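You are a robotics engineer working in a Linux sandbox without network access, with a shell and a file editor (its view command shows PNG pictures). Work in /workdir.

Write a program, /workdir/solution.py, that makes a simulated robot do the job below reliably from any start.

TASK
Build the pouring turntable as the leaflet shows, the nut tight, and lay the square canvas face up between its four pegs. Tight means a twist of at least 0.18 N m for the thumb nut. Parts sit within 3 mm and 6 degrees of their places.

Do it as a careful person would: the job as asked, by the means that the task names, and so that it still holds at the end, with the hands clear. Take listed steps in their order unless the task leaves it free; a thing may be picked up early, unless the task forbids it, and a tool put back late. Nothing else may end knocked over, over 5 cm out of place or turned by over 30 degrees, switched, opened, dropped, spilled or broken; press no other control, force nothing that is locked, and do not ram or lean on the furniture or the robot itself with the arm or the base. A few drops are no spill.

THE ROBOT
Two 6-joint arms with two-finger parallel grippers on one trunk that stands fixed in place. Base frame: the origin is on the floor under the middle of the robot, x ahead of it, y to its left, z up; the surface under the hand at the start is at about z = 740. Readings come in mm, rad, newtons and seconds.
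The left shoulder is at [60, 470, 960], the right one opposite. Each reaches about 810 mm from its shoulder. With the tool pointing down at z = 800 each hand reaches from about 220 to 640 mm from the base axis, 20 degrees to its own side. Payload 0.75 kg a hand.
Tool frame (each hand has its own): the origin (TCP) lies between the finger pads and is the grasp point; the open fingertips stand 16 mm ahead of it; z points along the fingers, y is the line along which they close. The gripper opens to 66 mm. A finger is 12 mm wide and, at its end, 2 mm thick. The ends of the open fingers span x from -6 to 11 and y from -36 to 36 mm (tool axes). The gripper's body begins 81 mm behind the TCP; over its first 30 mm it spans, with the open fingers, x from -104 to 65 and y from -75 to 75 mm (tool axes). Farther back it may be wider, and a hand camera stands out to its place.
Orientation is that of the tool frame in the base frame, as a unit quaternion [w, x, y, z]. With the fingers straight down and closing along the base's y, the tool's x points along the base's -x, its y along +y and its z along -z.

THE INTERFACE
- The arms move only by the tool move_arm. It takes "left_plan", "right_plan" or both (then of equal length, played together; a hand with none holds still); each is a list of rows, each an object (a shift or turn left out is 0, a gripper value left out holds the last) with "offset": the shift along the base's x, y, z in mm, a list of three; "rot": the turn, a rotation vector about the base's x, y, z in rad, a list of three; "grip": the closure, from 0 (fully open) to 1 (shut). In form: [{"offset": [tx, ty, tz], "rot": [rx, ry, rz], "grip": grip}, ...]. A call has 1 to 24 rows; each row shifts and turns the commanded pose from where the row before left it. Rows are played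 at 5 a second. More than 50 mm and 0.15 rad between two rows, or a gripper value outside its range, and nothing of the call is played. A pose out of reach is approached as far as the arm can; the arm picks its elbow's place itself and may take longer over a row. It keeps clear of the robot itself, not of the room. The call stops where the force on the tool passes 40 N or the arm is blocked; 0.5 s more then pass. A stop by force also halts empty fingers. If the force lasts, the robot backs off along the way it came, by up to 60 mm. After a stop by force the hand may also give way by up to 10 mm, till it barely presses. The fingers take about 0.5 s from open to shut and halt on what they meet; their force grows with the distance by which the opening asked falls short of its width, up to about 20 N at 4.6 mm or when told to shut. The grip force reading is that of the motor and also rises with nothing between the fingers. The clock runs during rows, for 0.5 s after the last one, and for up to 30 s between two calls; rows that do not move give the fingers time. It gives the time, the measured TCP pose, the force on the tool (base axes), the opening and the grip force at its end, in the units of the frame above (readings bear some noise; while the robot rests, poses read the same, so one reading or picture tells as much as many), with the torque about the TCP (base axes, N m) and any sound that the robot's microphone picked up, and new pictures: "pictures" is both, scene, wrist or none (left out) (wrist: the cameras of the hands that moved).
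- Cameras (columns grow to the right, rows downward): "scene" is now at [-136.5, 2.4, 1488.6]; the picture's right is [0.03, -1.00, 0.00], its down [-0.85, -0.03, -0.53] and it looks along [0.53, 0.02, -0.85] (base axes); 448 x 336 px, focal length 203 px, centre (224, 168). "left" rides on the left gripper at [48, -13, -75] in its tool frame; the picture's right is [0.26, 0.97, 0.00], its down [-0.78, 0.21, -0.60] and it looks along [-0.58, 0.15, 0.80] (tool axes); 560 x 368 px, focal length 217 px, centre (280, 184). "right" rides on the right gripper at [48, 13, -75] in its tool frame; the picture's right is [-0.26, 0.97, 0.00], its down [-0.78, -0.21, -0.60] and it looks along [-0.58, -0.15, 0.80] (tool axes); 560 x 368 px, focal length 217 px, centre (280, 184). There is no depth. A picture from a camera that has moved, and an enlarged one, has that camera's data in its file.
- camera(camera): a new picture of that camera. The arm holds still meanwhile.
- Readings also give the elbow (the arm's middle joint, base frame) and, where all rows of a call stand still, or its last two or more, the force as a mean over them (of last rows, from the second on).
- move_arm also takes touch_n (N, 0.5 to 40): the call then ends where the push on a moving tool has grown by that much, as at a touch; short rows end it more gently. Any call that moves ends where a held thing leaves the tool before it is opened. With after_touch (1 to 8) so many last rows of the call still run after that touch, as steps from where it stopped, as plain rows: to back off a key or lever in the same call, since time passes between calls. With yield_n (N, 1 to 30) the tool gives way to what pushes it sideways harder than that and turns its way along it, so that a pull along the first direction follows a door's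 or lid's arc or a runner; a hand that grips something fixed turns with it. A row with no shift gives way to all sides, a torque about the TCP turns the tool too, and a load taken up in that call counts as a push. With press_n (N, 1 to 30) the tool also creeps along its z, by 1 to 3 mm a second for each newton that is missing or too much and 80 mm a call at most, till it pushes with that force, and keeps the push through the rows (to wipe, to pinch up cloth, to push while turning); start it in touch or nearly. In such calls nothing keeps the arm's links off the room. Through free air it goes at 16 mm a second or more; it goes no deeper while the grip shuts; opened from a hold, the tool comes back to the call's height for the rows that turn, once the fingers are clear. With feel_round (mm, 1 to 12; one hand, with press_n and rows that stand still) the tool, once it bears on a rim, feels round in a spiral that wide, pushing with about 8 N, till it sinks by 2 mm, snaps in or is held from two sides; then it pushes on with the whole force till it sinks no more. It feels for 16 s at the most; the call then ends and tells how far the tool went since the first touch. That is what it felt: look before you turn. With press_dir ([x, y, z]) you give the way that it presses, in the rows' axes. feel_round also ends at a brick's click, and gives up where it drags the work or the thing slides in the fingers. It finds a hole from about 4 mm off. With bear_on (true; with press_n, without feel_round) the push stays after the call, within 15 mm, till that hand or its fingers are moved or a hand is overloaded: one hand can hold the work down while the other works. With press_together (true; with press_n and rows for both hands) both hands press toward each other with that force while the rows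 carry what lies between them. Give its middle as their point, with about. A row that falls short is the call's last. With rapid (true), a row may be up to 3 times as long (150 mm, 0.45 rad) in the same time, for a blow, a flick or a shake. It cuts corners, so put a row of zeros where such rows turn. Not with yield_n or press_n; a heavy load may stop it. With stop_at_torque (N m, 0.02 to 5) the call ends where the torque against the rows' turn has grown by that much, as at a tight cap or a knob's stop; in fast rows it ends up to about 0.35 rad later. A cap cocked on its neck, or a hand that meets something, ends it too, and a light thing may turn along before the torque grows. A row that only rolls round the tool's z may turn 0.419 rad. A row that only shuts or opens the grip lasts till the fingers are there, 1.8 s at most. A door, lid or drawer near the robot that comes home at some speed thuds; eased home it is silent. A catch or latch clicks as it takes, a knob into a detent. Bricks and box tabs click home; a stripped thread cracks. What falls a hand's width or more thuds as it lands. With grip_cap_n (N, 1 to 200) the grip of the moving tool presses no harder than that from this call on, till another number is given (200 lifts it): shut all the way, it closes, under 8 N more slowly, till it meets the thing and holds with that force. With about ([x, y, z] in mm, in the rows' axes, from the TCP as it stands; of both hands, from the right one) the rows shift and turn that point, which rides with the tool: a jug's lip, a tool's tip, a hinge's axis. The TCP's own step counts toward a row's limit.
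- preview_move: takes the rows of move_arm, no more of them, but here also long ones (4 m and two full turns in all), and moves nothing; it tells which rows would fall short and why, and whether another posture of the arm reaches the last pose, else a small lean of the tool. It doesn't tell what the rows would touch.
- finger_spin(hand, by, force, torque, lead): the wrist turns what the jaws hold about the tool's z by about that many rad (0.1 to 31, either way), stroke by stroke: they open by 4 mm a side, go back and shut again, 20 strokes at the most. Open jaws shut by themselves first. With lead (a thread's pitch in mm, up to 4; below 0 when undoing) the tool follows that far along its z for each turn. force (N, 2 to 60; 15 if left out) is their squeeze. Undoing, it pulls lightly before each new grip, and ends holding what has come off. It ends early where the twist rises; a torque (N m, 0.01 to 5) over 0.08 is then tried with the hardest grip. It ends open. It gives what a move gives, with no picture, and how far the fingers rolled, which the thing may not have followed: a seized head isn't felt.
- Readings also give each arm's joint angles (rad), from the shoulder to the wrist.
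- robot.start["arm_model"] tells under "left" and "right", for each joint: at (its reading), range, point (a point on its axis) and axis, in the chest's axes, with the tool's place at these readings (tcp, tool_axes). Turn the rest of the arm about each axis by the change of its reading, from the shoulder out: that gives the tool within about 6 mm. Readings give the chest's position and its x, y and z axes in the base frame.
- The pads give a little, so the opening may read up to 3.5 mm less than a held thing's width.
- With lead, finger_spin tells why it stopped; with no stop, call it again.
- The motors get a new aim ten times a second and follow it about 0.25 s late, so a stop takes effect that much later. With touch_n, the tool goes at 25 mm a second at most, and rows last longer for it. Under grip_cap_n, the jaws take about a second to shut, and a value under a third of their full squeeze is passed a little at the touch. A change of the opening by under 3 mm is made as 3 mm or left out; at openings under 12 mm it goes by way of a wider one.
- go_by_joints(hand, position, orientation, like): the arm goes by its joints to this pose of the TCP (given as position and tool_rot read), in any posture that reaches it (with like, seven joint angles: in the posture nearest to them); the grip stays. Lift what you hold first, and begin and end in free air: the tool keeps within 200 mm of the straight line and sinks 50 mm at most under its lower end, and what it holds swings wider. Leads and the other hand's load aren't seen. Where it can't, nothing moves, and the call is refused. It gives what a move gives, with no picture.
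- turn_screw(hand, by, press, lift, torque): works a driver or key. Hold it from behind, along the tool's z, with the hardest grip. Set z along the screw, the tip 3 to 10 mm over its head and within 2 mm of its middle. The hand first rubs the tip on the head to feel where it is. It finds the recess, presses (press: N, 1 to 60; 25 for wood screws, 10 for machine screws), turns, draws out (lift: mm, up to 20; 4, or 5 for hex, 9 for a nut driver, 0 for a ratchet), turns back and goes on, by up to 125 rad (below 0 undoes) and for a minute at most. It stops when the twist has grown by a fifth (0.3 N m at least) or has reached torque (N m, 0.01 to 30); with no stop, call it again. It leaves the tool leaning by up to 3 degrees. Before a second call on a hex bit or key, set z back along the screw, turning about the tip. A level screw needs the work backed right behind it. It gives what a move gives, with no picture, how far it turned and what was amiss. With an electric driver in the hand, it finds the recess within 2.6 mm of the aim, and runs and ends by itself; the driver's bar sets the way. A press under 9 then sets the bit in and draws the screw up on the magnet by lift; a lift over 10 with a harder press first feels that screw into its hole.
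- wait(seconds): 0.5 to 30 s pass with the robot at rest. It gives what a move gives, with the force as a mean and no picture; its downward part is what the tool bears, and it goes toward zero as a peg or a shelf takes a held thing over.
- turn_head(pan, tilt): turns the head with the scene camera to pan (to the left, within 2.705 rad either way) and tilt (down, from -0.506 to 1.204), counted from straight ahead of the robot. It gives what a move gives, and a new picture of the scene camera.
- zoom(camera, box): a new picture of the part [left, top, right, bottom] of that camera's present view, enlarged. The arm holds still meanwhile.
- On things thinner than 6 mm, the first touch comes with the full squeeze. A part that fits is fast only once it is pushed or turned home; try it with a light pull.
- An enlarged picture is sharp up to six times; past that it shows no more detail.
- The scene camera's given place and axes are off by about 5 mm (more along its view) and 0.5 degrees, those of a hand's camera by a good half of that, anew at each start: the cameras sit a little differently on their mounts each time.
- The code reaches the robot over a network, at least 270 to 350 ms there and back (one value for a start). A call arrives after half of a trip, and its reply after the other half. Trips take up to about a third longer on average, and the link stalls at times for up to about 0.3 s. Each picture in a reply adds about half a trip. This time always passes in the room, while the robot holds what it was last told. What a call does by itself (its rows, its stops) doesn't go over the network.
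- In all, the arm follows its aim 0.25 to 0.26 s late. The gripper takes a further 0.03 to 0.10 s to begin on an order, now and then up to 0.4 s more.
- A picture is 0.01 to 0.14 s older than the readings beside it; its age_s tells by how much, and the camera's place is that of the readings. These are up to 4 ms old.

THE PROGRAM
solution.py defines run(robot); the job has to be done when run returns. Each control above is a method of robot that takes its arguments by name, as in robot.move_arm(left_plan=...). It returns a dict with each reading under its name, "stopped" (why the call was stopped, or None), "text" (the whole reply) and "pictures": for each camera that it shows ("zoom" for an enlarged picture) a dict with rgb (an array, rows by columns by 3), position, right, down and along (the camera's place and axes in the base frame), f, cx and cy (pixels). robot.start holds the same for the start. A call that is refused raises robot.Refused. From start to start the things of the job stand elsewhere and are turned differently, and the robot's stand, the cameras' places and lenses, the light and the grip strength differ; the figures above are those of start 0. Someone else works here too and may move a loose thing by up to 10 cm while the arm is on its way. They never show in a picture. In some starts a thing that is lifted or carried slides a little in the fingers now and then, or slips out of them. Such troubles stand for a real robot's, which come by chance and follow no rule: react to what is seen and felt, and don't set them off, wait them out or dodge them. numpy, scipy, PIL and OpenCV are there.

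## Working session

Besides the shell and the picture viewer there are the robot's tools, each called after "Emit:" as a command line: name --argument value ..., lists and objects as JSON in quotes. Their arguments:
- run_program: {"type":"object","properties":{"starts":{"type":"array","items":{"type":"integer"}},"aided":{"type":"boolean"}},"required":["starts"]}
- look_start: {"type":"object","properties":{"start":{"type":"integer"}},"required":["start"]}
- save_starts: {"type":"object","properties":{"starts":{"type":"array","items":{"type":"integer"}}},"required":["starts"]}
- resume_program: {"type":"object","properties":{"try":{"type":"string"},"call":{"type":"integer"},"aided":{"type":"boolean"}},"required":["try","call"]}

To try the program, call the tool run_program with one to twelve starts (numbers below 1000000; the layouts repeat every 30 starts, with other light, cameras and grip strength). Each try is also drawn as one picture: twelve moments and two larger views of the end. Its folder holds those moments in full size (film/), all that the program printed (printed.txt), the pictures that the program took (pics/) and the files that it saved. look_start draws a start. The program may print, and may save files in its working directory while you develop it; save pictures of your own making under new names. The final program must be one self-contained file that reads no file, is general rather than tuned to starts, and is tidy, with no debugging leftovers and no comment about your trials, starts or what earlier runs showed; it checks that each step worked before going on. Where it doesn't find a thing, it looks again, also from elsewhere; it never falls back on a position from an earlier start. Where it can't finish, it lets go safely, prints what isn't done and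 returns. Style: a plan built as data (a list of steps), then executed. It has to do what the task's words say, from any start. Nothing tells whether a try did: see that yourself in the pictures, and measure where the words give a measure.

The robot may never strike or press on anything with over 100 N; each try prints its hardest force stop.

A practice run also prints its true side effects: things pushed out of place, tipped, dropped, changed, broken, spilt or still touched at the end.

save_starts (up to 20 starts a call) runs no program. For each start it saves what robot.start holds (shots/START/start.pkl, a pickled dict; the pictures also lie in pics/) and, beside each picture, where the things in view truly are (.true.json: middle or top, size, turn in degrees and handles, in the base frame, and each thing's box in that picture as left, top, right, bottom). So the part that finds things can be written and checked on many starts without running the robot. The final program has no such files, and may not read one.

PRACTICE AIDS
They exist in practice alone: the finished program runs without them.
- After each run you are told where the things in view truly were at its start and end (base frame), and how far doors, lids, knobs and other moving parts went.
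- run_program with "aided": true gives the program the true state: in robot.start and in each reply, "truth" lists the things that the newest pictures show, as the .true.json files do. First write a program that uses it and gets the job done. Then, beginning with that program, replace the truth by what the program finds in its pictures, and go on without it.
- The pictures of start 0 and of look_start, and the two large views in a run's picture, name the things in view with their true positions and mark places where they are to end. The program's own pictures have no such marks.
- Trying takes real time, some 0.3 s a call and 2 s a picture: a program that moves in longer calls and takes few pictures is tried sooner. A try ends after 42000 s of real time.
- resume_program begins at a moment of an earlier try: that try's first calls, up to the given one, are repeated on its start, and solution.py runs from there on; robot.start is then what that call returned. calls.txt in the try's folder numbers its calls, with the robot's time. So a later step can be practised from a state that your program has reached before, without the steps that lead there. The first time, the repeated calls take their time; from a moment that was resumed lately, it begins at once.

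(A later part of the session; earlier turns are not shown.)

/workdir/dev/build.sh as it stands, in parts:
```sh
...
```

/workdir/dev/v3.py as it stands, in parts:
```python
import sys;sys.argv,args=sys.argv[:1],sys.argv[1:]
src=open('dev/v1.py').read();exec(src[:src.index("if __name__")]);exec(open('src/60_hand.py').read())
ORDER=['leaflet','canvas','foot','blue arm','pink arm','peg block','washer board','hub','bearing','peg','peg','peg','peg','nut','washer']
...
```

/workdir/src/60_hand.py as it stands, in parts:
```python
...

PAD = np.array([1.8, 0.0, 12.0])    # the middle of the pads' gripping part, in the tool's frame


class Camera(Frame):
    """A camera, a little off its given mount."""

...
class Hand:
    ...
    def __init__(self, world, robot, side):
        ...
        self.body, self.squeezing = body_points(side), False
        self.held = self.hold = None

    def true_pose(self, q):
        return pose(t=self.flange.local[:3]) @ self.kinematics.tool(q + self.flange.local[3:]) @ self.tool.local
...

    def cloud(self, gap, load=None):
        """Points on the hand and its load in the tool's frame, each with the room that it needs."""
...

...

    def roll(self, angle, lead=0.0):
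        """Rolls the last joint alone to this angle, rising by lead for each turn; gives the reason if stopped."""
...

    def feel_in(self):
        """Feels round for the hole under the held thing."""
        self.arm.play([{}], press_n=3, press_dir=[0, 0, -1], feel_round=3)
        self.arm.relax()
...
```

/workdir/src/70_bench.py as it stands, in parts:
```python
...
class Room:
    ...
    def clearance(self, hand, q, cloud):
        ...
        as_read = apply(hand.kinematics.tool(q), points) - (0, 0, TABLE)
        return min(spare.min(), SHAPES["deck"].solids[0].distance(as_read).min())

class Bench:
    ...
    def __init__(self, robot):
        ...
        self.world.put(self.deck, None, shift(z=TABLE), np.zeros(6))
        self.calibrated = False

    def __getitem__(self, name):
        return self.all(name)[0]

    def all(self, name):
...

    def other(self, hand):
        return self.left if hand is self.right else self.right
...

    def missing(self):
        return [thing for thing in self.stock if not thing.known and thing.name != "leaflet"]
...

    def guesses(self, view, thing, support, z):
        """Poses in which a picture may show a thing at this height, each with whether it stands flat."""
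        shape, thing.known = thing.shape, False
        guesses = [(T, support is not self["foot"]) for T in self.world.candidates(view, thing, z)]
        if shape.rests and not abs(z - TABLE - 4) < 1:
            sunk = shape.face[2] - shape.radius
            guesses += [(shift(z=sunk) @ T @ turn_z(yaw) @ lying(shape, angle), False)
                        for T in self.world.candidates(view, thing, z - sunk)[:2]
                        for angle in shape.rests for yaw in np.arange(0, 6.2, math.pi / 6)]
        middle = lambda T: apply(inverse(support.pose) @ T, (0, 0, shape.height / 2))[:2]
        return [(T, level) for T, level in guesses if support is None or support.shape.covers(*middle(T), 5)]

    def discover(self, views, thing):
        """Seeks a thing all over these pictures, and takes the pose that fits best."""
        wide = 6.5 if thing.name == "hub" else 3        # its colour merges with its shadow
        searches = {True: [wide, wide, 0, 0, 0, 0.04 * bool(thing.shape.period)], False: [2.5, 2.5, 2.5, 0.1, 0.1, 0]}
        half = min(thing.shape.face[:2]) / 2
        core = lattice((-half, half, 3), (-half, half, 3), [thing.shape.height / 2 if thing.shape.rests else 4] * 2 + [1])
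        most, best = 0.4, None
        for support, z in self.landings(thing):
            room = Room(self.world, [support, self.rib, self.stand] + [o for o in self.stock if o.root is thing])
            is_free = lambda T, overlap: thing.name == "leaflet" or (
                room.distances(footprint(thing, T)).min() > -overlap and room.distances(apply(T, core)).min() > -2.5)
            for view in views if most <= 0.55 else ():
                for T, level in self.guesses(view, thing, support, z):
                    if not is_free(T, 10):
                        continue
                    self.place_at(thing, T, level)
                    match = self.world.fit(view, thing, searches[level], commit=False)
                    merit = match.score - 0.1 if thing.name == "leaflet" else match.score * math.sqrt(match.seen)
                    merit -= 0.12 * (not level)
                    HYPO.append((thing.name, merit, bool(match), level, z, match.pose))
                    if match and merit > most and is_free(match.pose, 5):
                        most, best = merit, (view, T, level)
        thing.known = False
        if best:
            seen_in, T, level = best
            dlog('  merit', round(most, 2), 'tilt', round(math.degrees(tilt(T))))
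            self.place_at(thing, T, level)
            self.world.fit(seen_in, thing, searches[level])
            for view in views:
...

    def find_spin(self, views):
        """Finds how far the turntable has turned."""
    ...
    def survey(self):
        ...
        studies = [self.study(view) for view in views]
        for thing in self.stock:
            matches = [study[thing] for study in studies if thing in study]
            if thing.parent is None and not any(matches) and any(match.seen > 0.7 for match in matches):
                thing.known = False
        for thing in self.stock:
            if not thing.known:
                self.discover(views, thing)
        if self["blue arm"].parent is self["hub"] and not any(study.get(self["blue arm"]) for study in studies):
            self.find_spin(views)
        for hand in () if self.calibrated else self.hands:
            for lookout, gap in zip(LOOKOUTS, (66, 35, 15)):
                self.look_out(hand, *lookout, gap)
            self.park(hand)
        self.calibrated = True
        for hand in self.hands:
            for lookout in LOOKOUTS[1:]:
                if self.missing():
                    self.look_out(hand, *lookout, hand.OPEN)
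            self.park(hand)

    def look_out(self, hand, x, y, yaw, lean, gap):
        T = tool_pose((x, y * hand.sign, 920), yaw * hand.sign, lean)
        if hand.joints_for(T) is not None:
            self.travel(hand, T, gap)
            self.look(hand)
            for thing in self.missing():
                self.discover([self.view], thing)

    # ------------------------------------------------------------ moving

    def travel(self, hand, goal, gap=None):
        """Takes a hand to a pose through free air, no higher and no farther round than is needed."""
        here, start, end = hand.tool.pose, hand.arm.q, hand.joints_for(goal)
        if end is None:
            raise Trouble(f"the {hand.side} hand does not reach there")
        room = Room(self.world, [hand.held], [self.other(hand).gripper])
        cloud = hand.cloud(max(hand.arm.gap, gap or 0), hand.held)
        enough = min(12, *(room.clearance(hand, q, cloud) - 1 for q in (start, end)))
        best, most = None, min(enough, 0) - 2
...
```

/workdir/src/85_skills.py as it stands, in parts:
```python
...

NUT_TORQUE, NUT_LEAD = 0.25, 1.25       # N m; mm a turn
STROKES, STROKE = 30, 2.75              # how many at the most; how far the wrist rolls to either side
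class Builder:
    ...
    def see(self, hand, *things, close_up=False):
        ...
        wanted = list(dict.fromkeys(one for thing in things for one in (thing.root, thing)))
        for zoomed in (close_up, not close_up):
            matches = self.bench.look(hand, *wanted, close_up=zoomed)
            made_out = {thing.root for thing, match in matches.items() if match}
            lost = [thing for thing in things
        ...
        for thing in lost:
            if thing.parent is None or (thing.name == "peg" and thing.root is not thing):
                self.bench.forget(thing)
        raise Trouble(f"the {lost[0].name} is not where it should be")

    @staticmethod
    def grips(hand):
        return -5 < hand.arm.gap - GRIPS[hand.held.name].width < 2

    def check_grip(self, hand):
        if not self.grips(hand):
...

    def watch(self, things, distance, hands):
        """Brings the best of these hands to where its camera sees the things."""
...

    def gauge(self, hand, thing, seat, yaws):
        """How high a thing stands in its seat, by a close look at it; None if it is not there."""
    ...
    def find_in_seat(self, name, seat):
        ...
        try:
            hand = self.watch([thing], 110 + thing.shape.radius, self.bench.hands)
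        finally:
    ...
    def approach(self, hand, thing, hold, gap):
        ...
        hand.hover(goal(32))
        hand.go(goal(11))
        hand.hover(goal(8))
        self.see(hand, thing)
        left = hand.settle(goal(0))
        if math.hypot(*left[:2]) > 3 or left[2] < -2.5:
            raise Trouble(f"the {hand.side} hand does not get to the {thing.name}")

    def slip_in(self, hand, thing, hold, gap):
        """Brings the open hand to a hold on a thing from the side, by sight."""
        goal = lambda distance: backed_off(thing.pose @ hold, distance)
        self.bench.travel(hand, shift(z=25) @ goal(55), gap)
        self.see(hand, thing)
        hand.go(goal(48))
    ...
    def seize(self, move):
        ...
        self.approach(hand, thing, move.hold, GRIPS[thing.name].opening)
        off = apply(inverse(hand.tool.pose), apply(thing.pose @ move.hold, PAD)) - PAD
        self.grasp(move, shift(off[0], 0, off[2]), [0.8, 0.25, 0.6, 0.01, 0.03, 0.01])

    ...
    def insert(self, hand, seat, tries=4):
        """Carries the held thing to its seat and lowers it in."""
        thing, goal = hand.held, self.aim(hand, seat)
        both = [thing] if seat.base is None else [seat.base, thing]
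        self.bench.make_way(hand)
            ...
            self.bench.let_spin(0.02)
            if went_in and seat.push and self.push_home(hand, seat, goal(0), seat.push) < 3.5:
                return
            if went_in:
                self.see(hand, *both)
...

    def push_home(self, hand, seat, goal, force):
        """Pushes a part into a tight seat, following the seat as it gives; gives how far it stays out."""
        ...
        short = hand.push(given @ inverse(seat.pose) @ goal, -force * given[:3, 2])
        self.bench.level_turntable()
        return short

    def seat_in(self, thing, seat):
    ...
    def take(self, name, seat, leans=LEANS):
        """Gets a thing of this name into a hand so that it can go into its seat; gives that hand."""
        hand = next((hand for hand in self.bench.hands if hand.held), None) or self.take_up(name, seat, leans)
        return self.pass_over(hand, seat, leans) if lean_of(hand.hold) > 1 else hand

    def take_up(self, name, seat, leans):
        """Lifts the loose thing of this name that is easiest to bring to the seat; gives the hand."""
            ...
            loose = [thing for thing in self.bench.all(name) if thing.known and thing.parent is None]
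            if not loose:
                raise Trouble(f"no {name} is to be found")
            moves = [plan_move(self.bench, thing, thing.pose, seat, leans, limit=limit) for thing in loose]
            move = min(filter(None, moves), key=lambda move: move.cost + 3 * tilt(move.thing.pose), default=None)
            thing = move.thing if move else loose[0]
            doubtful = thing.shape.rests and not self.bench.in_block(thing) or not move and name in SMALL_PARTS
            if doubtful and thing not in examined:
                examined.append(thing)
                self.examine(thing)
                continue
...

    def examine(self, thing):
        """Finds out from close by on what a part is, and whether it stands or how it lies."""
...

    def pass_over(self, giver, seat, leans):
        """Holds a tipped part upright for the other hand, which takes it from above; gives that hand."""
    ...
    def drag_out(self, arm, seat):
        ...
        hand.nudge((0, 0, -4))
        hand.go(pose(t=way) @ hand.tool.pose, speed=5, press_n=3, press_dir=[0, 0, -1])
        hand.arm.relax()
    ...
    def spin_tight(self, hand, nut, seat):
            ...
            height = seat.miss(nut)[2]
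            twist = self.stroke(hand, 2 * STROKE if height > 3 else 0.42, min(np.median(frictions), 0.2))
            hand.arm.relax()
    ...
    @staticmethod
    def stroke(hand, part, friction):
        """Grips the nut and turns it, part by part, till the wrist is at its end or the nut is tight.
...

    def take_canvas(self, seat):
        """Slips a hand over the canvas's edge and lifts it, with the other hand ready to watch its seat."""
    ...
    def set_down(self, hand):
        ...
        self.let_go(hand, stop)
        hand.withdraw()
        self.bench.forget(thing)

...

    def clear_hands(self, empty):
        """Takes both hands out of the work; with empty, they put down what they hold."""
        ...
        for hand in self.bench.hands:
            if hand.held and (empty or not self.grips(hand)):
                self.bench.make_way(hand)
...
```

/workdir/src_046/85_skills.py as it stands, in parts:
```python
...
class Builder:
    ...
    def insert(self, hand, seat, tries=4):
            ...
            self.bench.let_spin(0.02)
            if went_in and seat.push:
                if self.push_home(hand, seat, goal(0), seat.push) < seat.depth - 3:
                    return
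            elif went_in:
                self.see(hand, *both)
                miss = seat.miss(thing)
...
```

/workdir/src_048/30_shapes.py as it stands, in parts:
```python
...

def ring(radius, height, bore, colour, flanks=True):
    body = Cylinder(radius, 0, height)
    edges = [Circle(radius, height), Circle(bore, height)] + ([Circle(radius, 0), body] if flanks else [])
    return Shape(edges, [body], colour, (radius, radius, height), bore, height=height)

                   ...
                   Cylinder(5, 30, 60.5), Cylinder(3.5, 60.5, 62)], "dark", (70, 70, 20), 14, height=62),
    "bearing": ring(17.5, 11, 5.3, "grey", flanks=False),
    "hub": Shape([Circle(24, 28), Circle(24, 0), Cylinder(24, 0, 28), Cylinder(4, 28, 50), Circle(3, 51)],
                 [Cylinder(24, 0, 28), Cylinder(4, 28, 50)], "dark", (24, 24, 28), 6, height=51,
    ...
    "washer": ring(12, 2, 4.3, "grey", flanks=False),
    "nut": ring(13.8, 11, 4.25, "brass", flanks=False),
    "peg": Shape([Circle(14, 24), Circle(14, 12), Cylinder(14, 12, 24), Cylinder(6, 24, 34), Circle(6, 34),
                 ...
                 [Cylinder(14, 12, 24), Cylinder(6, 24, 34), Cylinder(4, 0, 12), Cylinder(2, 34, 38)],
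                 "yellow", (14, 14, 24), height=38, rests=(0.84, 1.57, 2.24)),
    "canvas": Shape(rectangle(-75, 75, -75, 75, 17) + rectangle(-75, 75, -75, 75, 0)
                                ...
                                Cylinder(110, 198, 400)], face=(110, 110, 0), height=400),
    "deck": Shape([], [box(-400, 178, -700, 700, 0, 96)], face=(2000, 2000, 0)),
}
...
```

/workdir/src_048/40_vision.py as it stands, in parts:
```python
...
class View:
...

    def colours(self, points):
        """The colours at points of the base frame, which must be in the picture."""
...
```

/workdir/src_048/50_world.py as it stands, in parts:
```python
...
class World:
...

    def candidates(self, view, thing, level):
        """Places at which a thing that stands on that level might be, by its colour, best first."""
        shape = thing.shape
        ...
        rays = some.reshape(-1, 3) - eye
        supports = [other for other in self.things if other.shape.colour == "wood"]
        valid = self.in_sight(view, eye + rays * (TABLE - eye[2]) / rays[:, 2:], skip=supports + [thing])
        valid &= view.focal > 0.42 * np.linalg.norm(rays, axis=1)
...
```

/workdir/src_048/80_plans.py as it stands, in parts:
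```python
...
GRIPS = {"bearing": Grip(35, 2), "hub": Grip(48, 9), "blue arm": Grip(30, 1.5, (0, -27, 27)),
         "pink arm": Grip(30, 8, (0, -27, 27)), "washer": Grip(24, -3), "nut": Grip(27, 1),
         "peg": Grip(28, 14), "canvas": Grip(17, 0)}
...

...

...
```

```bash
cd /workdir; cat > dev/cone2.py <<'E'
import sys,pickle,glob,numpy as np
exec(open('src/10_geometry.py').read());exec(open('src/20_arm.py').read());np.set_printoptions(linewidth=220,suppress=True,precision=0)
for f in sys.argv[1:]:
    log=pickle.load(open(f'runs/{f}/log.pkl','rb'))
    class R: start=log[0][2]
    for h in SIDES:
        A=Arm(R,h);ax=A.command(A.q+A.lead)[:3,2];n=0
        for i,(name,kw,r) in enumerate(log):
            if name!='move_arm' or h+'_plan' not in kw: continue
            rows=kw[h+'_plan'];M=np.eye(3)
            for x in rows: M=rotation(x.get('rot',[0]*3))@M
            q0,l0=A.q,A.lead;z0=A.kinematics.tool(A.q);A.read(r);z1=A.kinematics.tool(A.q)
            tot=np.sum([x.get('rot',[0]*3) for x in rows],0)
            if len(rows)>10 and all(x==rows[0] for x in rows) and np.linalg.norm(tot)>2 and n<14:
                n+=1;print(h[0],i,'%.1f->%.1f'%(q0[5],A.q[5]),'gap',A.gap,'obs',(z1[:2,2]-z0[:2,2])*1e3,'pred',(M@ax-ax)[:2]*1e3,'dz %.1f'%(z1[2,3]-z0[2,3]),'dq',(A.q-q0)[:5]*1e3,'lead',l0*1e3,A.lead*1e3)
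            ax=M@ax;miss=A.command(A.q+A.lead)[:3,2]-ax
            ax=ax+miss*(1 if np.linalg.norm(miss)>0.035 else 0.15);ax/=np.linalg.norm(ax)
E
python3 dev/cone2.py 048_start16 048_start34 048_start37
```

```text
l 393 -0.0->-2.7 gap 42.0 obs [-2.  7.] pred [-4.  5.] dz -3.9 dq [-0.  3.  9.  2. -5.] lead [ 2. 10.  5.  0.  1.  1.] [ 2.  7. -4. -1.  1. -1.]
l 401 -2.8->0.5 gap 26.2 obs [-13.  26.] pred [-13.  31.] dz 9.1 dq [ -1.   3. -38.   3.  63.] lead [-1.  1.  5.  2.  2.  1.] [ 0.  6. -5. -0.  0.  1.]
l 402 0.5->2.7 gap 26.2 obs [ 29. -11.] pred [ 23. -21.] dz -8.2 dq [ -6.  -0.  29.  20. -53.] lead [ 0.  6. -5. -0.  0.  1.] [ -4. -12.   1.   1.   2.   2.]
l 407 2.7->-0.6 gap 46.2 obs [9. 3.] pred [6. 5.] dz -0.1 dq [-0. -1.  1. 10. -2.] lead [-1. -1. -7.  1.  2.  0.] [-4. -0. -5.  1.  1. -1.]
l 408 -0.6->-2.8 gap 46.2 obs [ -8. -10.] pred [-8. -2.] dz 1.2 dq [  0.  -0.  -4. -13.  -1.] lead [-4. -0. -5.  1.  1. -1.] [-1. -5.  3.  1. -1. -1.]
l 422 -0.0->-2.7 gap 40.3 obs [-6. -7.] pred [  4. -16.] dz -6.0 dq [  5.   1.  20.  -9. -25.] lead [-0.  5.  5.  0. -2. -1.] [ 1. -5.  4. -2. -2. -1.]
l 435 -2.8->0.5 gap 26.0 obs [-6. 17.] pred [-6. 18.] dz 2.8 dq [  1.   2. -13.   3.  30.] lead [-2.  4.  1.  0.  4. -0.] [-1.  1. -6. -0. -2.  1.]
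l 436 0.5->2.7 gap 26.0 obs [ 14. -14.] pred [ 10. -12.] dz -2.4 dq [ -8.   1.   8.   8. -27.] lead [-1.  1. -6. -0. -2.  1.] [ -1. -10.   1.   1.   0.   2.]
l 439 2.7->-0.6 gap 46.0 obs [4. 3.] pred [ 9. -7.] dz -5.4 dq [ -0.  -1.  21.   6. -19.] lead [ 1. -2.  2.  0.  0.  1.] [-1. -7.  0.  1. -1. -1.]
l 440 -0.6->-2.7 gap 46.0 obs [-6.  7.] pred [-5.  9.] dz 3.5 dq [ -0.  -1. -12.  -3.  22.] lead [-1. -7.  0.  1. -1. -1.] [ 2.  1. -8. -2. -0. -2.]
l 453 -2.7->0.6 gap 24.2 obs [-3.  9.] pred [-2. 10.] dz 0.3 dq [  2.   5. -11.   2.  15.] lead [-0. 10. 11.  1. -3.  1.] [-3.  2.  0.  2. -0.  2.]
l 454 0.6->2.7 gap 24.2 obs [ 8. -7.] pred [ 3. -6.] dz -0.5 dq [ -3.   1.   1.   4. -11.] lead [-3.  2.  0.  2. -0.  2.] [ 1.  6. 12. -0. -1.  1.]
l 457 2.7->-0.5 gap 46.3 obs [-0.  5.] pred [-0.  6.] dz 0.0 dq [-1. -1.  1.  2.  4.] lead [-1.  2. -2.  0.  2.  1.] [-1.  0. -1. -2.  0. -2.]
l 458 -0.5->-2.7 gap 46.3 obs [-1. -8.] pred [-2. -5.] dz 0.2 dq [ 0. -0.  0. -5. -6.] lead [-1.  0. -1. -2.  0. -2.] [-0.  1.  1. -1.  0. -1.]
l 471 -2.8->0.5 gap 24.4 obs [  8. -16.] pred [ 3. -3.] dz 0.1 dq [ -1.   2.  -3.  -0. -17.] lead [-3.  3.  2. -1. -1.  1.] [-5. -5.  6. -1.  1.  2.]
l 472 0.5->2.7 gap 24.4 obs [-6.  7.] pred [-7.  5.] dz -0.7 dq [-1.  0.  2. -2.  7.] lead [-5. -5.  6. -1.  1.  2.] [-0.  4.  6.  2.  3.  3.]
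l 476 2.7->-0.5 gap 46.3 obs [  5. -10.] pred [2. 0.] dz 2.2 dq [ 0. -4. -0.  0. -6.] lead [ -0. -15.  -4.  -0.  -1.  -0.] [ -1. -10.   1.  -0.  -1.  -2.]
l 477 -0.5->-2.7 gap 46.3 obs [0. 1.] pred [-1.  0.] dz 0.7 dq [-0. -1. -0.  1.  2.] lead [ -1. -10.   1.  -0.  -1.  -2.] [-1. -4. -1.  0.  2. -1.]
l 490 -2.7->0.6 gap 24.2 obs [  8. -16.] pred [-4.  5.] dz 1.3 dq [ -4.   4. -12.   0. -10.] lead [ 1.  6.  3.  0. -0.  0.] [ 4. -3.  7. -1.  2.  2.]
r 307 -0.0->-2.7 gap 42.3 obs [ 8. 10.] pred [ 0. -5.] dz 6.4 dq [  1.  -2. -17.  -1.   7.] lead [  3. -17.  -8.  -1.   1.  -0.] [ -2. -12.   3.  -1.  -2.  -2.]
r 317 -2.7->0.5 gap 24.6 obs [ -7. -17.] pred [ -8. -16.] dz 4.3 dq [  1.   6. -27.  -4.  38.] lead [-2.  5. -0. -1.  5.  0.] [-0. -1. -1. -1. -2.  1.]
r 318 0.5->2.7 gap 24.6 obs [ 0. 14.] pred [ 1. 15.] dz -3.6 dq [ -5.   0.  12.   8. -24.] lead [-0. -1. -1. -1. -2.  1.] [-2. -6.  4.  0. -2.  1.]
r 322 2.7->-0.5 gap 46.5 obs [ 1. -7.] pred [ 4. -4.] dz 0.5 dq [-0. -0. -1. -5.  7.] lead [-1.  1.  4. -1. -1. -1.] [-0.  4.  0. -1.  1. -2.]
r 323 -0.5->-2.7 gap 46.5 obs [-6.  5.] pred [-1.  6.] dz -0.5 dq [-0. -0.  2.  8. -3.] lead [-0.  4.  0. -1.  1. -2.] [-1. -6. -1. -1.  2. -2.]
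r 332 -2.7->0.5 gap 24.6 obs [17. 16.] pred [5. 0.] dz 0.6 dq [  1.  -4.   6.  -6. -25.] lead [ 1. -1.  5.  0. -3.  1.] [ 4.  4. -0. -2.  7.  1.]
r 333 0.5->2.7 gap 24.6 obs [-13. -13.] pred [-6. -5.] dz -0.0 dq [-2.  0. -1.  3. 18.] lead [ 4.  4. -0. -2.  7.  1.] [1. 0. 3. 2. 3. 2.]
r 337 2.7->-0.5 gap 46.5 obs [0. 2.] pred [1. 1.] dz 0.8 dq [ 0.  0. -3.  1.  1.] lead [ 1. -3. -2. -0.  2.  0.] [ 3. -6. -1. -1. -1. -1.]
r 338 -0.5->-2.7 gap 46.5 obs [-2. -3.] pred [-2. -2.] dz -0.7 dq [ 0. -0.  3. -0.  0.] lead [ 3. -6. -1. -1. -1. -1.] [  1.  -4. -10.   1.   2.  -1.]
r 348 -2.8->0.5 gap 24.6 obs [-0.  5.] pred [-10.  -7.] dz 0.4 dq [ -2.  11. -21.   3.   7.] lead [-7. 12. -3.  1.  3.  0.] [-2.  4.  5. -1.  5.  1.]
r 349 0.5->2.7 gap 24.6 obs [-1.  0.] pred [5. 8.] dz -0.8 dq [-1. -7. 16.  1. -9.] lead [-2.  4.  5. -1.  5.  1.] [1. 3. 2. 0. 3. 2.]
r 353 2.7->-0.5 gap 46.5 obs [8. 6.] pred [ -5. -15.] dz 11.9 dq [ -1.  -7. -28.  -4.  25.] lead [  0. -16.  -9.  -1.   2.   0.] [-0. -7. -5. -1.  0. -1.]
r 354 -0.5->-2.7 gap 46.5 obs [8. 8.] pred [ 8. 10.] dz -6.5 dq [  1.  -1.  24.  -3. -35.] lead [-0. -7. -5. -1.  0. -1.] [ -2. -18.   3.   1.  -2.  -1.]
r 366 -2.7->0.5 gap 24.3 obs [6. 4.] pred [-11. -17.] dz 3.3 dq [ -0.  14. -38.  -3.  17.] lead [ 4.  4. -3.  0.  3.  1.] [ 4. -1. -6. -1.  6.  2.]
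```

```bash
cd /workdir; grep -n "nut:" runs/048_start16/log.txt | cut -c1-200 | tail -4; grep -n "discover bearing\|TROUBLE\|^==" runs/048_start35/log.txt | head -20 | cut -c1-150; grep -n -B3 -m1 TROUBLE runs/048_start35/log.txt | cut -c1-200; python3 - <<'E'
import pickle
log=pickle.load(open('runs/048_start16/log.pkl','rb'))
for n,k,r in log[::-1]:
    t=r.get('truth')
    if t:
        t=t.get('things',t) if isinstance(t,dict) else t
        x=[a for a in t if 'nut' in a['name'] or 'hub' in a['name']]
        if len(x)==2: print(x);break
E
```

```text
166:   nut [-0.65 -0.38  6.03] hub:[288, 36, 806] y159 t0 blue arm:[288, 36, 816] y25 t0 nut:[288, 36, 837] y-38 t0 tool [ 0.96 -1.77 20.37] friction 0.09
1:== find the parts 
21:  discover bearing [232. 299. 740.] (-4.4,3.1,0.5)
45:== put the thrust bearing on the spindle bearing
49:!! TROUBLE the bearing is not where it should be
50:== recover
54:  discover bearing None 
56:  discover bearing None 
58:  discover bearing None 
60:  discover bearing None 
62:  discover bearing None 
64:  discover bearing None 
66:  discover bearing None 
68:  discover bearing None 
70:  discover bearing None 
72:  discover bearing None 
74:  discover bearing None 
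76:  discover bearing None 
78:  discover bearing None 
80:  discover bearing None 
82:  discover bearing None 
46-move bearing left 1.14 lean 0.15
47-#27 pic11 left: *bearing! 0.07/0.7(48.4,54.0,0.6)
48-#28 pic12 left: *bearing! 0.07/0.9(52.2,58.1,0.6)
49:!! TROUBLE the bearing is not where it should be
[{'name': 'turntable hub', 'centre': [288.0, 36.0, 806.0], 'size': [48.0, 48.0, 51.0], 'yaw': 77.0, 'tilt': 0, 'foot_top_z': [781.0, 832.0]}, {'name': 'thumb nut', 'centre': [293.0, 42.0, 835.0], 'size': [27.0, 27.0, 11.0], 'yaw': 3.0, 'tilt': 31, 'foot_top_z': [820.0, 849.0]}]
```

```bash
cd /workdir; cat dev/mont.py; ls runs/048_start35/ | sed -n 1,30p | tr '\n' ' '; sed -n 50,62p runs/048_start35/log.txt | cut -c1-120; ls runs/048_start35/pics | sed -n 20,44p | tr '\n' ' '
```

```text
import sys,glob
from PIL import Image, ImageDraw
def mont(files,out,cols=3,scale=1.0):
    ims=[Image.open(f).convert('RGB') for f in files]
    W=max(i.size[0] for i in ims);H=max(i.size[1] for i in ims)
    rows=(len(ims)+cols-1)//cols
    M=Image.new('RGB',(W*cols,H*rows))
    for i,im in enumerate(ims):
        ImageDraw.Draw(im).text((3,3),files[i].split('/')[-1][:-4],fill=(0,255,0))
        M.paste(im,((i%cols)*W,(i//cols)*H))
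    if scale!=1: M=M.resize((int(M.size[0]*scale),int(M.size[1]*scale)),Image.LANCZOS)
    M.save(out)
if __name__=='__main__':
    mont(sys.argv[4:],sys.argv[1],int(sys.argv[2]),float(sys.argv[3]))
calls.txt film film.png log.pkl log.txt ov004.jpg ov005.jpg ov006.jpg ov007.jpg ov008.jpg ov009.jpg ov010.jpg ov011.jpg ov012.jpg ov016.jpg ov017.jpg ov018.jpg ov019.jpg ov020.jpg ov021.jpg ov022.jpg ov023.jpg ov024.jpg ov025.jpg ov026.jpg ov027.jpg ov028.jpg ov029.jpg ov030.jpg ov031.jpg == recover
#36 pic16 scene: foot 0.73/0.6(1.8,0.1,0.2)
#36 pic16 scene: foot 0.63/0.6(1.9,0.2,0.2)
#36 pic16 scene: 
  discover bearing None 
#39 pic17 left: 
  discover bearing None 
#41 pic18 left: 
  discover bearing None 
#43 pic19 left: foot 0.65/0.4(2.1,0.0,0.2)
  discover bearing None 
#45 pic20 left: 
  discover bearing None 
018_left.png 022_right.json 022_right.png 026_right.json 026_right.png 030_right.json 030_right.png 036_left.json 036_left.png 037_zoom.json 037_zoom.png 043_scene.json 043_scene.png 044_zoom.json 044_zoom.png 045_zoom.json 045_zoom.png 046_zoom.json 046_zoom.png 050_left.json 050_left.png 053_left.json 053_left.png 056_left.json 056_left.png 
```

```bash
cd /workdir; p=runs/048_start35/pics; python3 dev/mont.py /tmp/m.png 2 0.9 $p/036_left.png $p/044_zoom.png $p/050_left.png $p/053_left.png
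```

```text
(no output)
```

View /tmp/m.png

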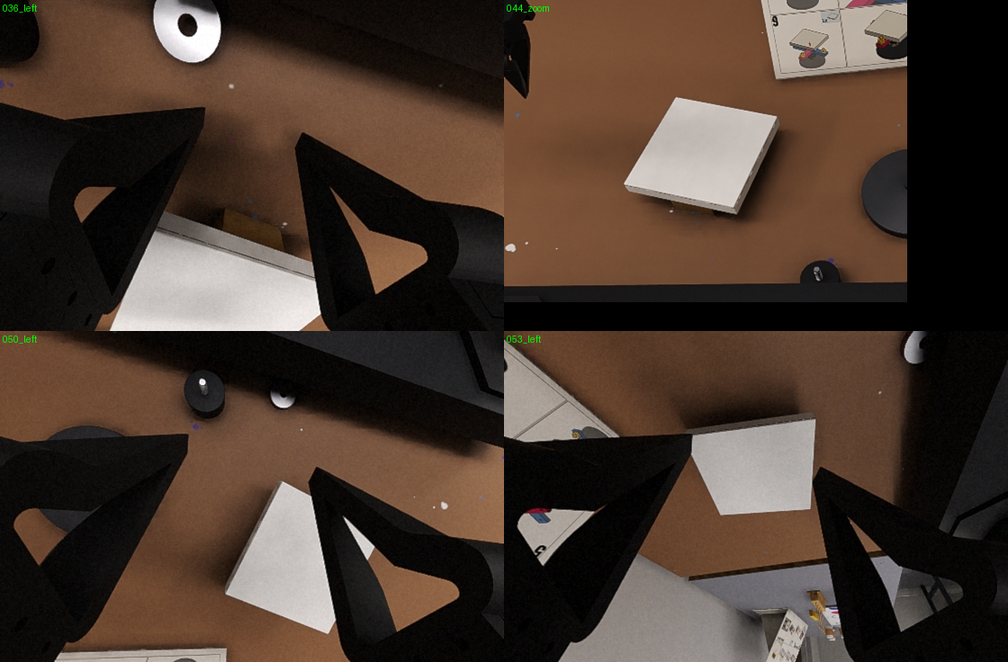

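```bash
cd /workdir; cat dev/sub.py; cat > /tmp/p1.py <<'E'
exec(open('/workdir/dev/sub.py').read())
# shapes
sub('30_shapes.py','''def ring(radius, height, bore, colour, flanks=True):
    body = Cylinder(radius, 0, height)
    edges = [Circle(radius, height), Circle(bore, height)] + ([Circle(radius, 0), body] if flanks else [])
    return Shape(edges, [body], colour, (radius, radius, height), bore, height=height)''','''def ring(radius, height, bore, colour, rests):
    return Shape([Circle(radius, height), Circle(bore, height)], [Cylinder(radius, 0, height)], colour,
                 (radius, radius, height), bore, height=height, rests=rests)''')
sub('30_shapes.py','"grey", flanks=False),\n    "hub"','"grey", (0.5, 1.0)),\n    "hub"')
sub('30_shapes.py','"grey", flanks=False),\n    "nut"','"grey", (0.55,)),\n    "nut"')
sub('30_shapes.py','"brass", flanks=False)','"brass", (0.5, 1.0))')
sub('30_shapes.py','rests=(0.84, 1.57, 2.24)','rests=(0.45, 0.84, 1.57, 2.24)')
sub('30_shapes.py','box(-400, 178, -700, 700, 0, 96)','box(-400, 178, -700, 700, 0, 96)')
# world
sub('50_world.py','''    def candidates(self, view, thing, level):
        """Places at which a thing that stands on that level might be, by its colour, best first."""''','''    def candidates(self, view, thing, level, support):
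        """Places at which a thing that stands on that level might be, by its colour, best first."""''')
sub('50_world.py','''        supports = [other for other in self.things if other.shape.colour == "wood"]
        valid = self.in_sight(view, eye + rays * (TABLE - eye[2]) / rays[:, 2:], skip=supports + [thing])''','''        ground = [other for other in self.things if other.shape.colour == "wood"
                  or support and other.root is support.root and other.shape.colour != shape.colour]
        valid = self.in_sight(view, eye + rays * (TABLE - eye[2]) / rays[:, 2:], skip=ground + [thing])''')
# hand
between('60_hand.py','    def roll(self','    def feel_in(self','''    def roll(self, angle, **options):
        """Rolls the last joint alone to this angle; gives the reason if it was stopped."""
        axis = self.arm.command(self.arm.q + self.arm.lead)[:3, 2]
        count = math.ceil(abs(angle - self.arm.q[5]) / 0.14) or 1
        return self.arm.play([{"rot": ((angle - self.arm.q[5]) / count * axis).tolist()}] * count, **options)

    def touch_down(self):
        """Brings the fingertips lightly onto what is just under them."""
        self.arm.play([{}] * 6, **LIGHT_PRESS)

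''')
sub('60_hand.py','''self.arm.play([{}], press_n=3, press_dir=[0, 0, -1], feel_round=3)''','''self.arm.play([{}], feel_round=3, **LIGHT_PRESS)''')
sub('60_hand.py','''in the tool's frame


class Camera''','''in the tool's frame
LIGHT_PRESS = {"press_n": 3, "press_dir": [0, 0, -1]}


class Camera''')
sub('60_hand.py','''        self.held = self.hold = None
''','''        self.held = self.hold = None
        self.mishaps = []       # the poses in which something went wrong
''')
sub('60_hand.py','''    def cloud(self, gap''','''    def mishaps_near(self, T):
        steps = (step_between(T, other) for other in self.mishaps)
        return sum(np.linalg.norm(step[:3]) < 50 and np.linalg.norm(step[3:]) < 0.4 for step in steps)

    def cloud(self, gap''')
# bench
sub('70_bench.py','''SHAPES["deck"].solids[0].distance(as_read).min())''','''SHAPES["deck"].solids[0].distance(as_read).min() - 3)''')
sub('70_bench.py','''        self.calibrated = False

''','''        self.calibrated = False
        self.leads = []         # names and poses of what may be a missing thing
        self.decoys = []        # those at which a close look showed none

''')
sub('70_bench.py','''    def other(self, hand):''','''    def empty_hands(self):
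        return [hand for hand in self.free_hands() if not hand.held]

    def other(self, hand):''')
sub('70_bench.py','''    def missing(self):''','''    def lose(self, thing):
        """Forgets where a thing is, and notes the place under it as the first one to search."""
        self.leads.append((thing.name, shift(z=min(0, TABLE + 60 - thing.pose[2, 3])) @ thing.pose))
        self.forget(thing)

    def is_on_rib(self, T):
        return self.rib.known and np.linalg.norm(T[:3, 3] - apply(self.rib.pose, (0, 0, 8))) < 7

    def is_on_turntable(self, thing):
        return thing.pose[2, 3] > TABLE + 55 and apart(thing.pose, self["foot"].pose) < 115

    def misleads(self, name, T):
        return sum(name == other and apart(T, place) < 20 for other, place in self.decoys)

    def missing(self):''')
between('70_bench.py','    def guesses(self','    def find_spin(self','''    def guesses(self, view, thing, support, z):
        """Poses in which a picture may show a thing at this height, each with whether it stands flat."""
        shape, thing.known = thing.shape, False
        guesses = [(T, support is not self["foot"]) for T in self.world.candidates(view, thing, z, support)]
        if shape.rests and not abs(z - TABLE - 4) < 1:
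            sunk = shape.face[2] - shape.radius
            guesses += [(shift(z=sunk) @ T @ turn_z(yaw) @ lying(shape, angle), False)
                        for T in self.world.candidates(view, thing, z - sunk, support)[:2]
                        if view.is_near(T) or shape.colour not in METALS
                        for angle in shape.rests for yaw in np.arange(0, 6.2, math.pi / 6)]
        middle = lambda T: apply(inverse(support.pose) @ T, (0, 0, shape.height / 2))[:2]
        return [(T, level) for T, level in guesses if support is None or support.shape.covers(*middle(T), 5)]

    def discover(self, views, thing):
        """Seeks a thing all over these pictures, and takes the pose that fits best."""
        wide = 6.5 if thing.name == "hub" else 3        # its colour merges with its shadow
        searches = {True: [wide, wide, 0, 0, 0, 0.04 * bool(thing.shape.period)], False: [2.5, 2.5, 2.5, 0.1, 0.1, 0]}
        half = min(thing.shape.face[:2]) / 2
        core = lattice((-half, half, 3), (-half, half, 3), [min(thing.shape.face[2], 28) / 2] * 2 + [1])
        most, best, leads = 0.4, None, []
        for support, z in self.landings(thing):
            bearers = [self["hub"], self["washer"]] if z > TABLE + 60 else []
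            room = Room(self.world, [support, self.rib, self.stand, *bearers] + [o for o in self.stock if o.root is thing])
            is_free = lambda T, overlap: thing.name == "leaflet" or (
                room.distances(footprint(thing, T)).min() > -overlap and room.distances(apply(T, core)).min() > -2.5)
            for view in views if most <= 0.55 else ():
                for T, level in self.guesses(view, thing, support, z):
                    if not is_free(T, 10):
                        continue
                    self.place_at(thing, T, level)
                    match = self.world.fit(view, thing, searches[level], commit=False)
                    merit = match.score - 0.1 if thing.name == "leaflet" else match.score * math.sqrt(match.seen)
                    merit -= 0.12 * (not level) + 0.2 * (not view.is_near(T)) * self.misleads(thing.name, T)
                    HYPO.append((thing.name, merit, bool(match), level, z, match.pose))
                    leads.append((merit, T))
                    if match and merit > most and is_free(match.pose, 5):
                        most, best = merit, (view, T, level)
        thing.known = False
        if best:
            seen_in, T, level = best
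            dlog('  merit', round(most, 2), 'tilt', round(math.degrees(tilt(T))))
            self.place_at(thing, T, level)
            self.world.fit(seen_in, thing, searches[level])
            for view in views:
                if view is not seen_in:
                    self.world.fit(view, thing)
            self.add_support(thing)
        elif leads:
            self.leads.append((thing.name, max(leads, key=lambda lead: lead[0])[1]))

    def examine(self, thing):
        """Finds out from close by on what a thing is, and whether it stands or how it lies."""
        T = thing.pose
        try:
            hand = self.watch([thing], 125 + thing.shape.radius, self.empty_hands())
        finally:
            self.forget(thing)
        part = hand.camera.frame_points(footprint(thing, T), 45)
        self.look(hand)
        self.discover([self.view, hand.camera.shoot(part)], thing)
        if not thing.known or apart(thing.pose, T) > 20:
            self.decoys.append((thing.name, T))

    def follow_leads(self):
        """Takes a close look at each place that may hold a missing thing."""
        while self.leads:
            name, T = self.leads.pop(0)
            thing = next((thing for thing in self.missing() if thing.name == name), None)
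            if thing and self.misleads(name, T) < 2:
                dlog('  lead', name, T[:3, 3].round())
                self.place_at(thing, T, True)
                count = len(self.decoys)
                with contextlib.suppress(Trouble):
                    self.examine(thing)
                if not thing.known and len(self.decoys) == count:
                    self.decoys.append((name, T))

''')
between('70_bench.py','''        for thing in self.stock:
            matches = [study''','''    # ------------------------------------------------------------ moving''','''        for thing in self.stock:
            matches = [study[thing] for study in studies if thing in study]
            if thing.parent is None and not any(matches) and any(match.seen > 0.7 for match in matches):
                self.lose(thing)
        for thing in self.stock:
            if not thing.known:
                self.discover(views, thing)
        if self["blue arm"].parent is self["hub"] and not any(study.get(self["blue arm"]) for study in studies):
            self.find_spin(views)
        for hand in () if self.calibrated else self.hands:
            for lookout, gap in zip(LOOKOUTS, (66, 35, 15)):
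                self.look_out(hand, *lookout, gap)
        self.calibrated = True
        self.follow_leads()
        for hand, lookout in itertools.product(self.empty_hands(), LOOKOUTS[1:]):
            if self.missing():
                self.look_out(hand, *lookout, hand.OPEN)
                self.follow_leads()
        for hand in self.hands:
            self.park(hand)

    def look_out(self, hand, x, y, yaw, lean, gap):
        T = tool_pose((x, y * hand.sign, 920), yaw * hand.sign, lean)
        if hand.joints_for(T) is not None:
            self.make_way(hand)
            self.travel(hand, T, gap)
            self.look(hand)
            for thing in self.missing():
                self.discover([self.view], thing)

    def watch(self, things, distance, hands):
        """Brings the best of these hands to where its camera sees the things."""
        hand, where = plan_view(self, hands, things, distance)
        self.make_way(hand)
        self.travel(hand, where, hand.OPEN)
        return hand

''')
sub('40_vision.py','''    def colours(self, points):''','''    def is_near(self, T):
        return np.linalg.norm(T[:3, 3] - self.camera.pose[:3, 3]) < 200

    def colours(self, points):''')
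# plans
sub('80_plans.py','"pink arm": Grip(30, 8,','"pink arm": Grip(30, 10,')
sub('80_plans.py','Grip(24, -3)','Grip(24, 0.5)')
sub('80_plans.py','''def holds(thing, leans):''','''def holds(thing, leans, deeper=0.0):''')
sub('80_plans.py','height = grip.tips + 4','height = grip.tips - deeper + 4')
sub('80_plans.py','''        for cost, hold in holds(thing, leans):
            if cost < best.cost:''','''        for cost, hold in holds(thing, leans, 3.5 * bench.is_on_rib(source)):
            if cost < best.cost:''')
sub('80_plans.py','''            + BARELY * (spare''','''            + 2 * min(hand.mishaps_near(T), 2) + BARELY * (spare''')
# skills
sub('85_skills.py','NUT_TORQUE, NUT_LEAD = 0.25, 1.25       # N m; mm a turn','NUT_TORQUE = 0.25                       # N m')
sub('85_skills.py','''        for zoomed in (close_up, not close_up):
            matches = self.bench.look(hand, *wanted, close_up=zoomed)
''','''        views = []
        for zoomed in (close_up, not close_up):
            matches = self.bench.look(hand, *wanted, close_up=zoomed)
            views.append(self.bench.view)
''')
sub('85_skills.py','''            if thing.parent is None or (thing.name == "peg" and thing.root is not thing):
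                self.bench.forget(thing)
''','''            if thing.parent is None or (thing.name in ("peg", "nut") and thing.root is not thing):
                self.bench.decoys.append((thing.name, thing.pose))
                self.bench.lose(thing)
                self.bench.discover(views, thing)
''')
between('85_skills.py','    def watch(self','    def gauge(self','')
s=open('/workdir/src/85_skills.py').read().replace('self.watch(','self.bench.watch(').replace('self.examine(','self.bench.examine(');open('/workdir/src/85_skills.py','w').write(s)
between('85_skills.py','    def examine(self','    def pass_over(self','')
sub('85_skills.py','''            self.bench.forget(thing)
        return self.gauge(hand, thing, seat, np.arange(0, thing.shape.period, 0.1) if thing.shape.period else [0])''','''            self.bench.forget(thing)
        height = self.gauge(hand, thing, seat, np.arange(0, thing.shape.period, 0.1) if thing.shape.period else [0])
        if height is None:
            self.bench.discover([self.bench.view], thing)
            if thing.known and apart(thing.pose, seat.pose) < 3 and tilt(thing.pose) < 0.2:
                self.world.hand_over(thing, seat.base)
                return seat.miss(thing)[2]
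        return height''')
between('85_skills.py','''        hand.go(goal(11))''','''    def slip_in''','''        hand.go(goal(11))
        for _ in range(2):
            hand.hover(goal(8))
            self.see(hand, thing)
            *aside, sunk = hand.settle(goal(0))
            dlog('   left', np.r_[aside, sunk])
            if math.hypot(*aside) < 3 and -2.5 < sunk < 1.8:
                return
            hand.rise(14)
        raise Trouble(f"the {hand.side} hand does not get to the {thing.name}")

''')
sub('85_skills.py','''        off = apply(inverse(hand.tool.pose), apply(thing.pose @ move.hold, PAD)) - PAD
''','''        if thing.name == "washer" and not self.bench.is_on_rib(thing.pose):
            hand.touch_down()
        off = apply(inverse(hand.tool.pose), apply(thing.pose @ move.hold, PAD)) - PAD
''')
sub('85_skills.py','''        thing, goal = hand.held, self.aim(hand, seat)
        both''','''        thing, goal = hand.held, self.aim(hand, seat)
        both''')
sub('85_skills.py','''            if went_in and seat.push and self.push_home(hand, seat, goal(0), seat.push) < 3.5:
                return
''','''            if went_in and seat.push:
                went_in = self.has_entered(hand, seat)
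                if went_in and self.push_home(hand, seat, goal(0), seat.push) < 3.5:
                    return
''')
sub('85_skills.py','''    def push_home(self''','''    def has_entered(self, hand, seat):
        """Whether the held peg has begun to go in, rather than tipped the turntable by standing on the rim."""
        self.world.loosen(self.bench["hub"], [0, 0, 0.5, 0.04, 0.04, 0])
        try:
            self.see(hand, seat.base, hand.held)
            dlog('   entered', seat.miss(hand.held), 'tilt %.2f rotor %.3f' % (tilt(inverse(seat.pose) @ hand.held.pose), tilt(seat.pose)))
            return seat.miss(hand.held)[2] < seat.depth - 2.5 and tilt(inverse(seat.pose) @ hand.held.pose) < 0.2
        finally:
            self.bench.level_turntable()

    def push_home(self''')
sub('85_skills.py','''or self.take_up(name, seat, leans)
''','''or self.take_up(name, seat, leans)
        if hand.held.name != name:
            raise Trouble(f"the {hand.side} hand still holds the {hand.held.name}")
''')
sub('85_skills.py','''            if not loose:
                raise Trouble(f"no {name} is to be found")
''','''            if not loose:
                raise Trouble(f"no {name} is to be found")
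            loose = list(filter(self.bench.is_on_turntable, loose)) or loose
''')
sub('85_skills.py','''            doubtful = thing.shape.rests and not self.bench.in_block(thing) or not move and name in SMALL_PARTS
            if doubtful and thing not in examined:''','''            may_be_tipped = name in ("hub", "peg") and not self.bench.in_block(thing) or tilt(thing.pose) > 0.2
            if name in SMALL_PARTS and (may_be_tipped or not move) and thing not in examined:''')
sub('85_skills.py','speed=5, press_n=3, press_dir=[0, 0, -1])','speed=5, **LIGHT_PRESS)')
sub('85_skills.py','''            twist = self.stroke(hand, 2 * STROKE if height > 3 else 0.42, min(np.median(frictions), 0.2))''','''            twist = self.stroke(hand, height > 3, min(np.median(frictions), 0.2))''')
between('85_skills.py','    def stroke(hand','    def take_canvas','''    def stroke(hand, runs_free, friction):
        """Grips the nut and turns it till the wrist is at its end or the nut is tight.

        A nut that runs free is turned in one go and kept down on its thread, else part by part.
        Gives the lesser of the last two twists that the wrist bore beyond its own friction.
        """
        hand.set_gap(0)
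        twists, part, options = [0, 0], *((2 * STROKE, LIGHT_PRESS) if runs_free else (0.42, {}))
        dlog('   stroke', hand.arm.gap, 'tool', hand.tool.pose[:3, 3])
        while hand.arm.gap > GRIPS["nut"].width - 5:
            if hand.arm.q[5] > STROKE - 0.1 or min(twists[-2:]) >= NUT_TORQUE:
                return min(twists[-2:])
            if hand.roll(min(STROKE, hand.arm.q[5] + (0.14 if twists[-1] > 0.6 * NUT_TORQUE else part)), **options):
                break
            twists.append(hand.arm.twist - friction)
            LOG[-1] += f' | {twists[-1]:.2f} g{hand.arm.gap} z{hand.tool.pose[2,3]:.1f}'
        raise Trouble("the nut is not between the fingers")

''')
between('85_skills.py','    def clear_hands(self','        self.bench.level_turntable()\n        for hand in self.bench.hands:\n            if hand.held and (empty','''    def clear_hands(self, keep=""):
        """Takes both hands out of the work. They put down what they hold, unless it is the part to keep."""
        for hand in self.bench.hands:
            hand.mishaps.append(hand.tool.pose)
            hand.arm.relax()
            if hand.held and (hand.arm.gap < 3 or self.is_caught(hand.held)):
                self.bench.lose(hand.held)
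                hand.held = None
            if not hand.held and hand.squeezing and hand.arm.gap >= 3:
                hand.set_gap(hand.arm.gap + 15)
            hand.withdraw()
            hand.gripper.makes_way = True
''')
sub('85_skills.py','if hand.held and (empty or not self.grips(hand)):','if hand.held and not (hand.held.name == keep and self.grips(hand)):')
sub('85_skills.py','''        hand.withdraw()
        self.bench.forget(thing)''','''        hand.withdraw()
        self.bench.lose(thing)''')
sub('90_plan.py','builder.clear_hands(empty=True)','builder.clear_hands()')
sub('90_plan.py','''                builder.clear_hands(empty=failures[n] > 1)
                builder.find_parts()
                unsure = False
''','''                builder.clear_hands(keep=PLAN[n].part if failures[n] < 2 else "")
                builder.find_parts()
                unsure = False
                continue
''')
sub('90_plan.py','depth=16, home=8.5, drop=6','depth=16, home=8.5, drop=5.5')
E
python3 /tmp/p1.py; dev/build.sh ""; cat dev/off.py | head -40; cat dev/sum.sh
```

```text
def sub(f,a,b):
    f='/workdir/src/'+f;s=open(f).read();assert s.count(a)==1,(f,a,s.count(a));open(f,'w').write(s.replace(a,b))
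def between(f,a,b,new):
    f='/workdir/src/'+f;s=open(f).read();i=s.index(a);j=s.index(b,i) if b else len(s);open(f,'w').write(s[:i]+new+s[j:])
"""off.py run... : the present code on the first scene pictures of earlier runs"""
exec(open('/workdir/dev/replay.py').read())
import importlib,time
sys.path.insert(0,'/workdir');import solution as S
S.OVERLAY=False
for run in sys.argv[1:]:
    S.LOG.clear();r=S.Rec(Replay(run,4));B=S.Builder(r);B.bench.park=lambda h:None;t=time.time()
    R=r._r;R.i=next(i for i,(n,_,_) in enumerate(R.log) if n=='turn_head')-1;R.upto=R.i+4
    try: B.find_parts()
    except (Stop,AssertionError): pass
    print(run,'%.0fs'%(time.time()-t),'missing',[t.name for t in B.bench.missing()])
    for a,b in zip(S.LOG,S.LOG[1:]):
        if 'discover hub' in b or 'discover nut' in b or 'discover washer [' in b or 'discover peg [' in b and '744.]' not in b or 'discover peg None' in b: print('  ',a.strip() if 'merit' in a else '',b[10:170])
#!/bin/bash
# sum.sh run : steps with troubles
for d in /workdir/runs/$1_start*; do echo "## $(basename $d): strokes $(grep -c '   stroke' $d/log.txt), press downs $(grep -c '^press down' $d/log.txt), felt $(grep -c '   felt' $d/log.txt)"
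awk '/^== / && !/recover/{s=substr($0,4,40)} /^#[0-9]+/{c=$1} /TROUBLE|Error/{print "  " c " [" s "] " $0} /STOPPED/ && !/sank|twist|torque/{print "  " substr($0,1,110)} /^(relay|drag|shove)/{print "  " c " " $0}' $d/log.txt | cut -c1-190 | uniq | head -${2:-14}; done
```

```bash
cd /workdir; cat > /tmp/p2.py <<'E'
exec(open('/workdir/dev/sub.py').read())
sub('70_bench.py','[min(thing.shape.face[2], 28) / 2] * 2','[max(4, thing.shape.face[2] / 2)] * 2')
sub('70_bench.py','''            self.add_support(thing)
        elif''','''            self.add_support(thing)
            if seen_in.is_near(T):
                self.decoys = [(name, place) for name, place in self.decoys if name != thing.name or apart(place, T) > 20]
        elif''')
E
python3 /tmp/p2.py; dev/build.sh ""; python3 dev/off.py 048_start16 048_start19 048_start35 048_start36 048_start37 2>&1 | cut -c1-200
```

```text
048_start16 12s missing []
   merit 0.81 tilt 0  hub [267. 111. 740.] (4.0,0.7,0.4) (0, 0):0.81 (0, 2):0.42 (0, 3):0.52
   merit 0.71 tilt 0  peg [ 240. -364.  740.] (3.2,0.3,-0.0) (0, 0):0.71 (0, 1):0.46 (0, 2):0.42 (0, 3):0.47
   merit 0.69 tilt 0  nut [ 513. -192.  748.] (3.8,-0.7,0.5) (8, 0):0.69
   merit 0.73 tilt 0  washer [ 508. -137.  756.] (3.9,-0.9,-0.0) (16, 0):0.73
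048_start19 10s missing []
   merit 0.77 tilt 0  hub [243. 185. 740.] (-8.8,-3.6,0.5) (0, 0):0.77 (0, 2):0.44 (0, 3):0.59
   merit 0.76 tilt 0  nut [ 487. -237.  748.] (-9.8,-4.4,0.5) (8, 0):0.76
   merit 0.77 tilt 0  washer [ 511. -166.  756.] (-9.4,-4.4,-0.0) (16, 0):0.77
048_start35 13s missing ['pink arm']
   merit 0.52 tilt 0  hub [212. 145. 740.] (-3.6,2.9,0.5) (0, 0):0.52 (0, 2):0.19 (0, 3):0.48 (57, 2):0.07!
   merit 0.68 tilt 0  nut [ 496. -154.  748.] (1.3,5.4,0.5) (8, 0):0.68
   merit 0.72 tilt 0  washer [498. -99. 756.] (0.7,5.5,-0.0) (16, 0):0.72
048_start36 12s missing ['pink arm']
   merit 0.65 tilt 0  hub [230. 140. 740.] (0.2,-6.6,0.5) (0, 0):0.65 (0, 2):0.32 (0, 3):0.58
   merit 0.72 tilt 0  peg [ 441. -382.  740.] (0.7,-8.7,-0.0) (0, 0):0.72 (0, 1):0.46 (0, 2):0.47 (0, 3):0.55
   merit 0.71 tilt 0  nut [ 443. -219.  748.] (0.7,-8.0,0.5) (8, 0):0.71
   merit 0.74 tilt 0  washer [ 444. -164.  756.] (0.8,-7.8,-0.0) (16, 0):0.74
048_start37 9s missing []
   merit 0.8 tilt 0  hub [251. 147. 740.] (1.7,7.2,0.5) (0, 0):0.80 (0, 2):0.47 (0, 3):0.56
   merit 0.76 tilt 0  nut [ 545. -237.  748.] (1.1,5.0,0.5) (8, 0):0.76
   merit 0.76 tilt 0  washer [ 562. -184.  756.] (1.6,5.5,-0.0) (16, 0):0.76
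```

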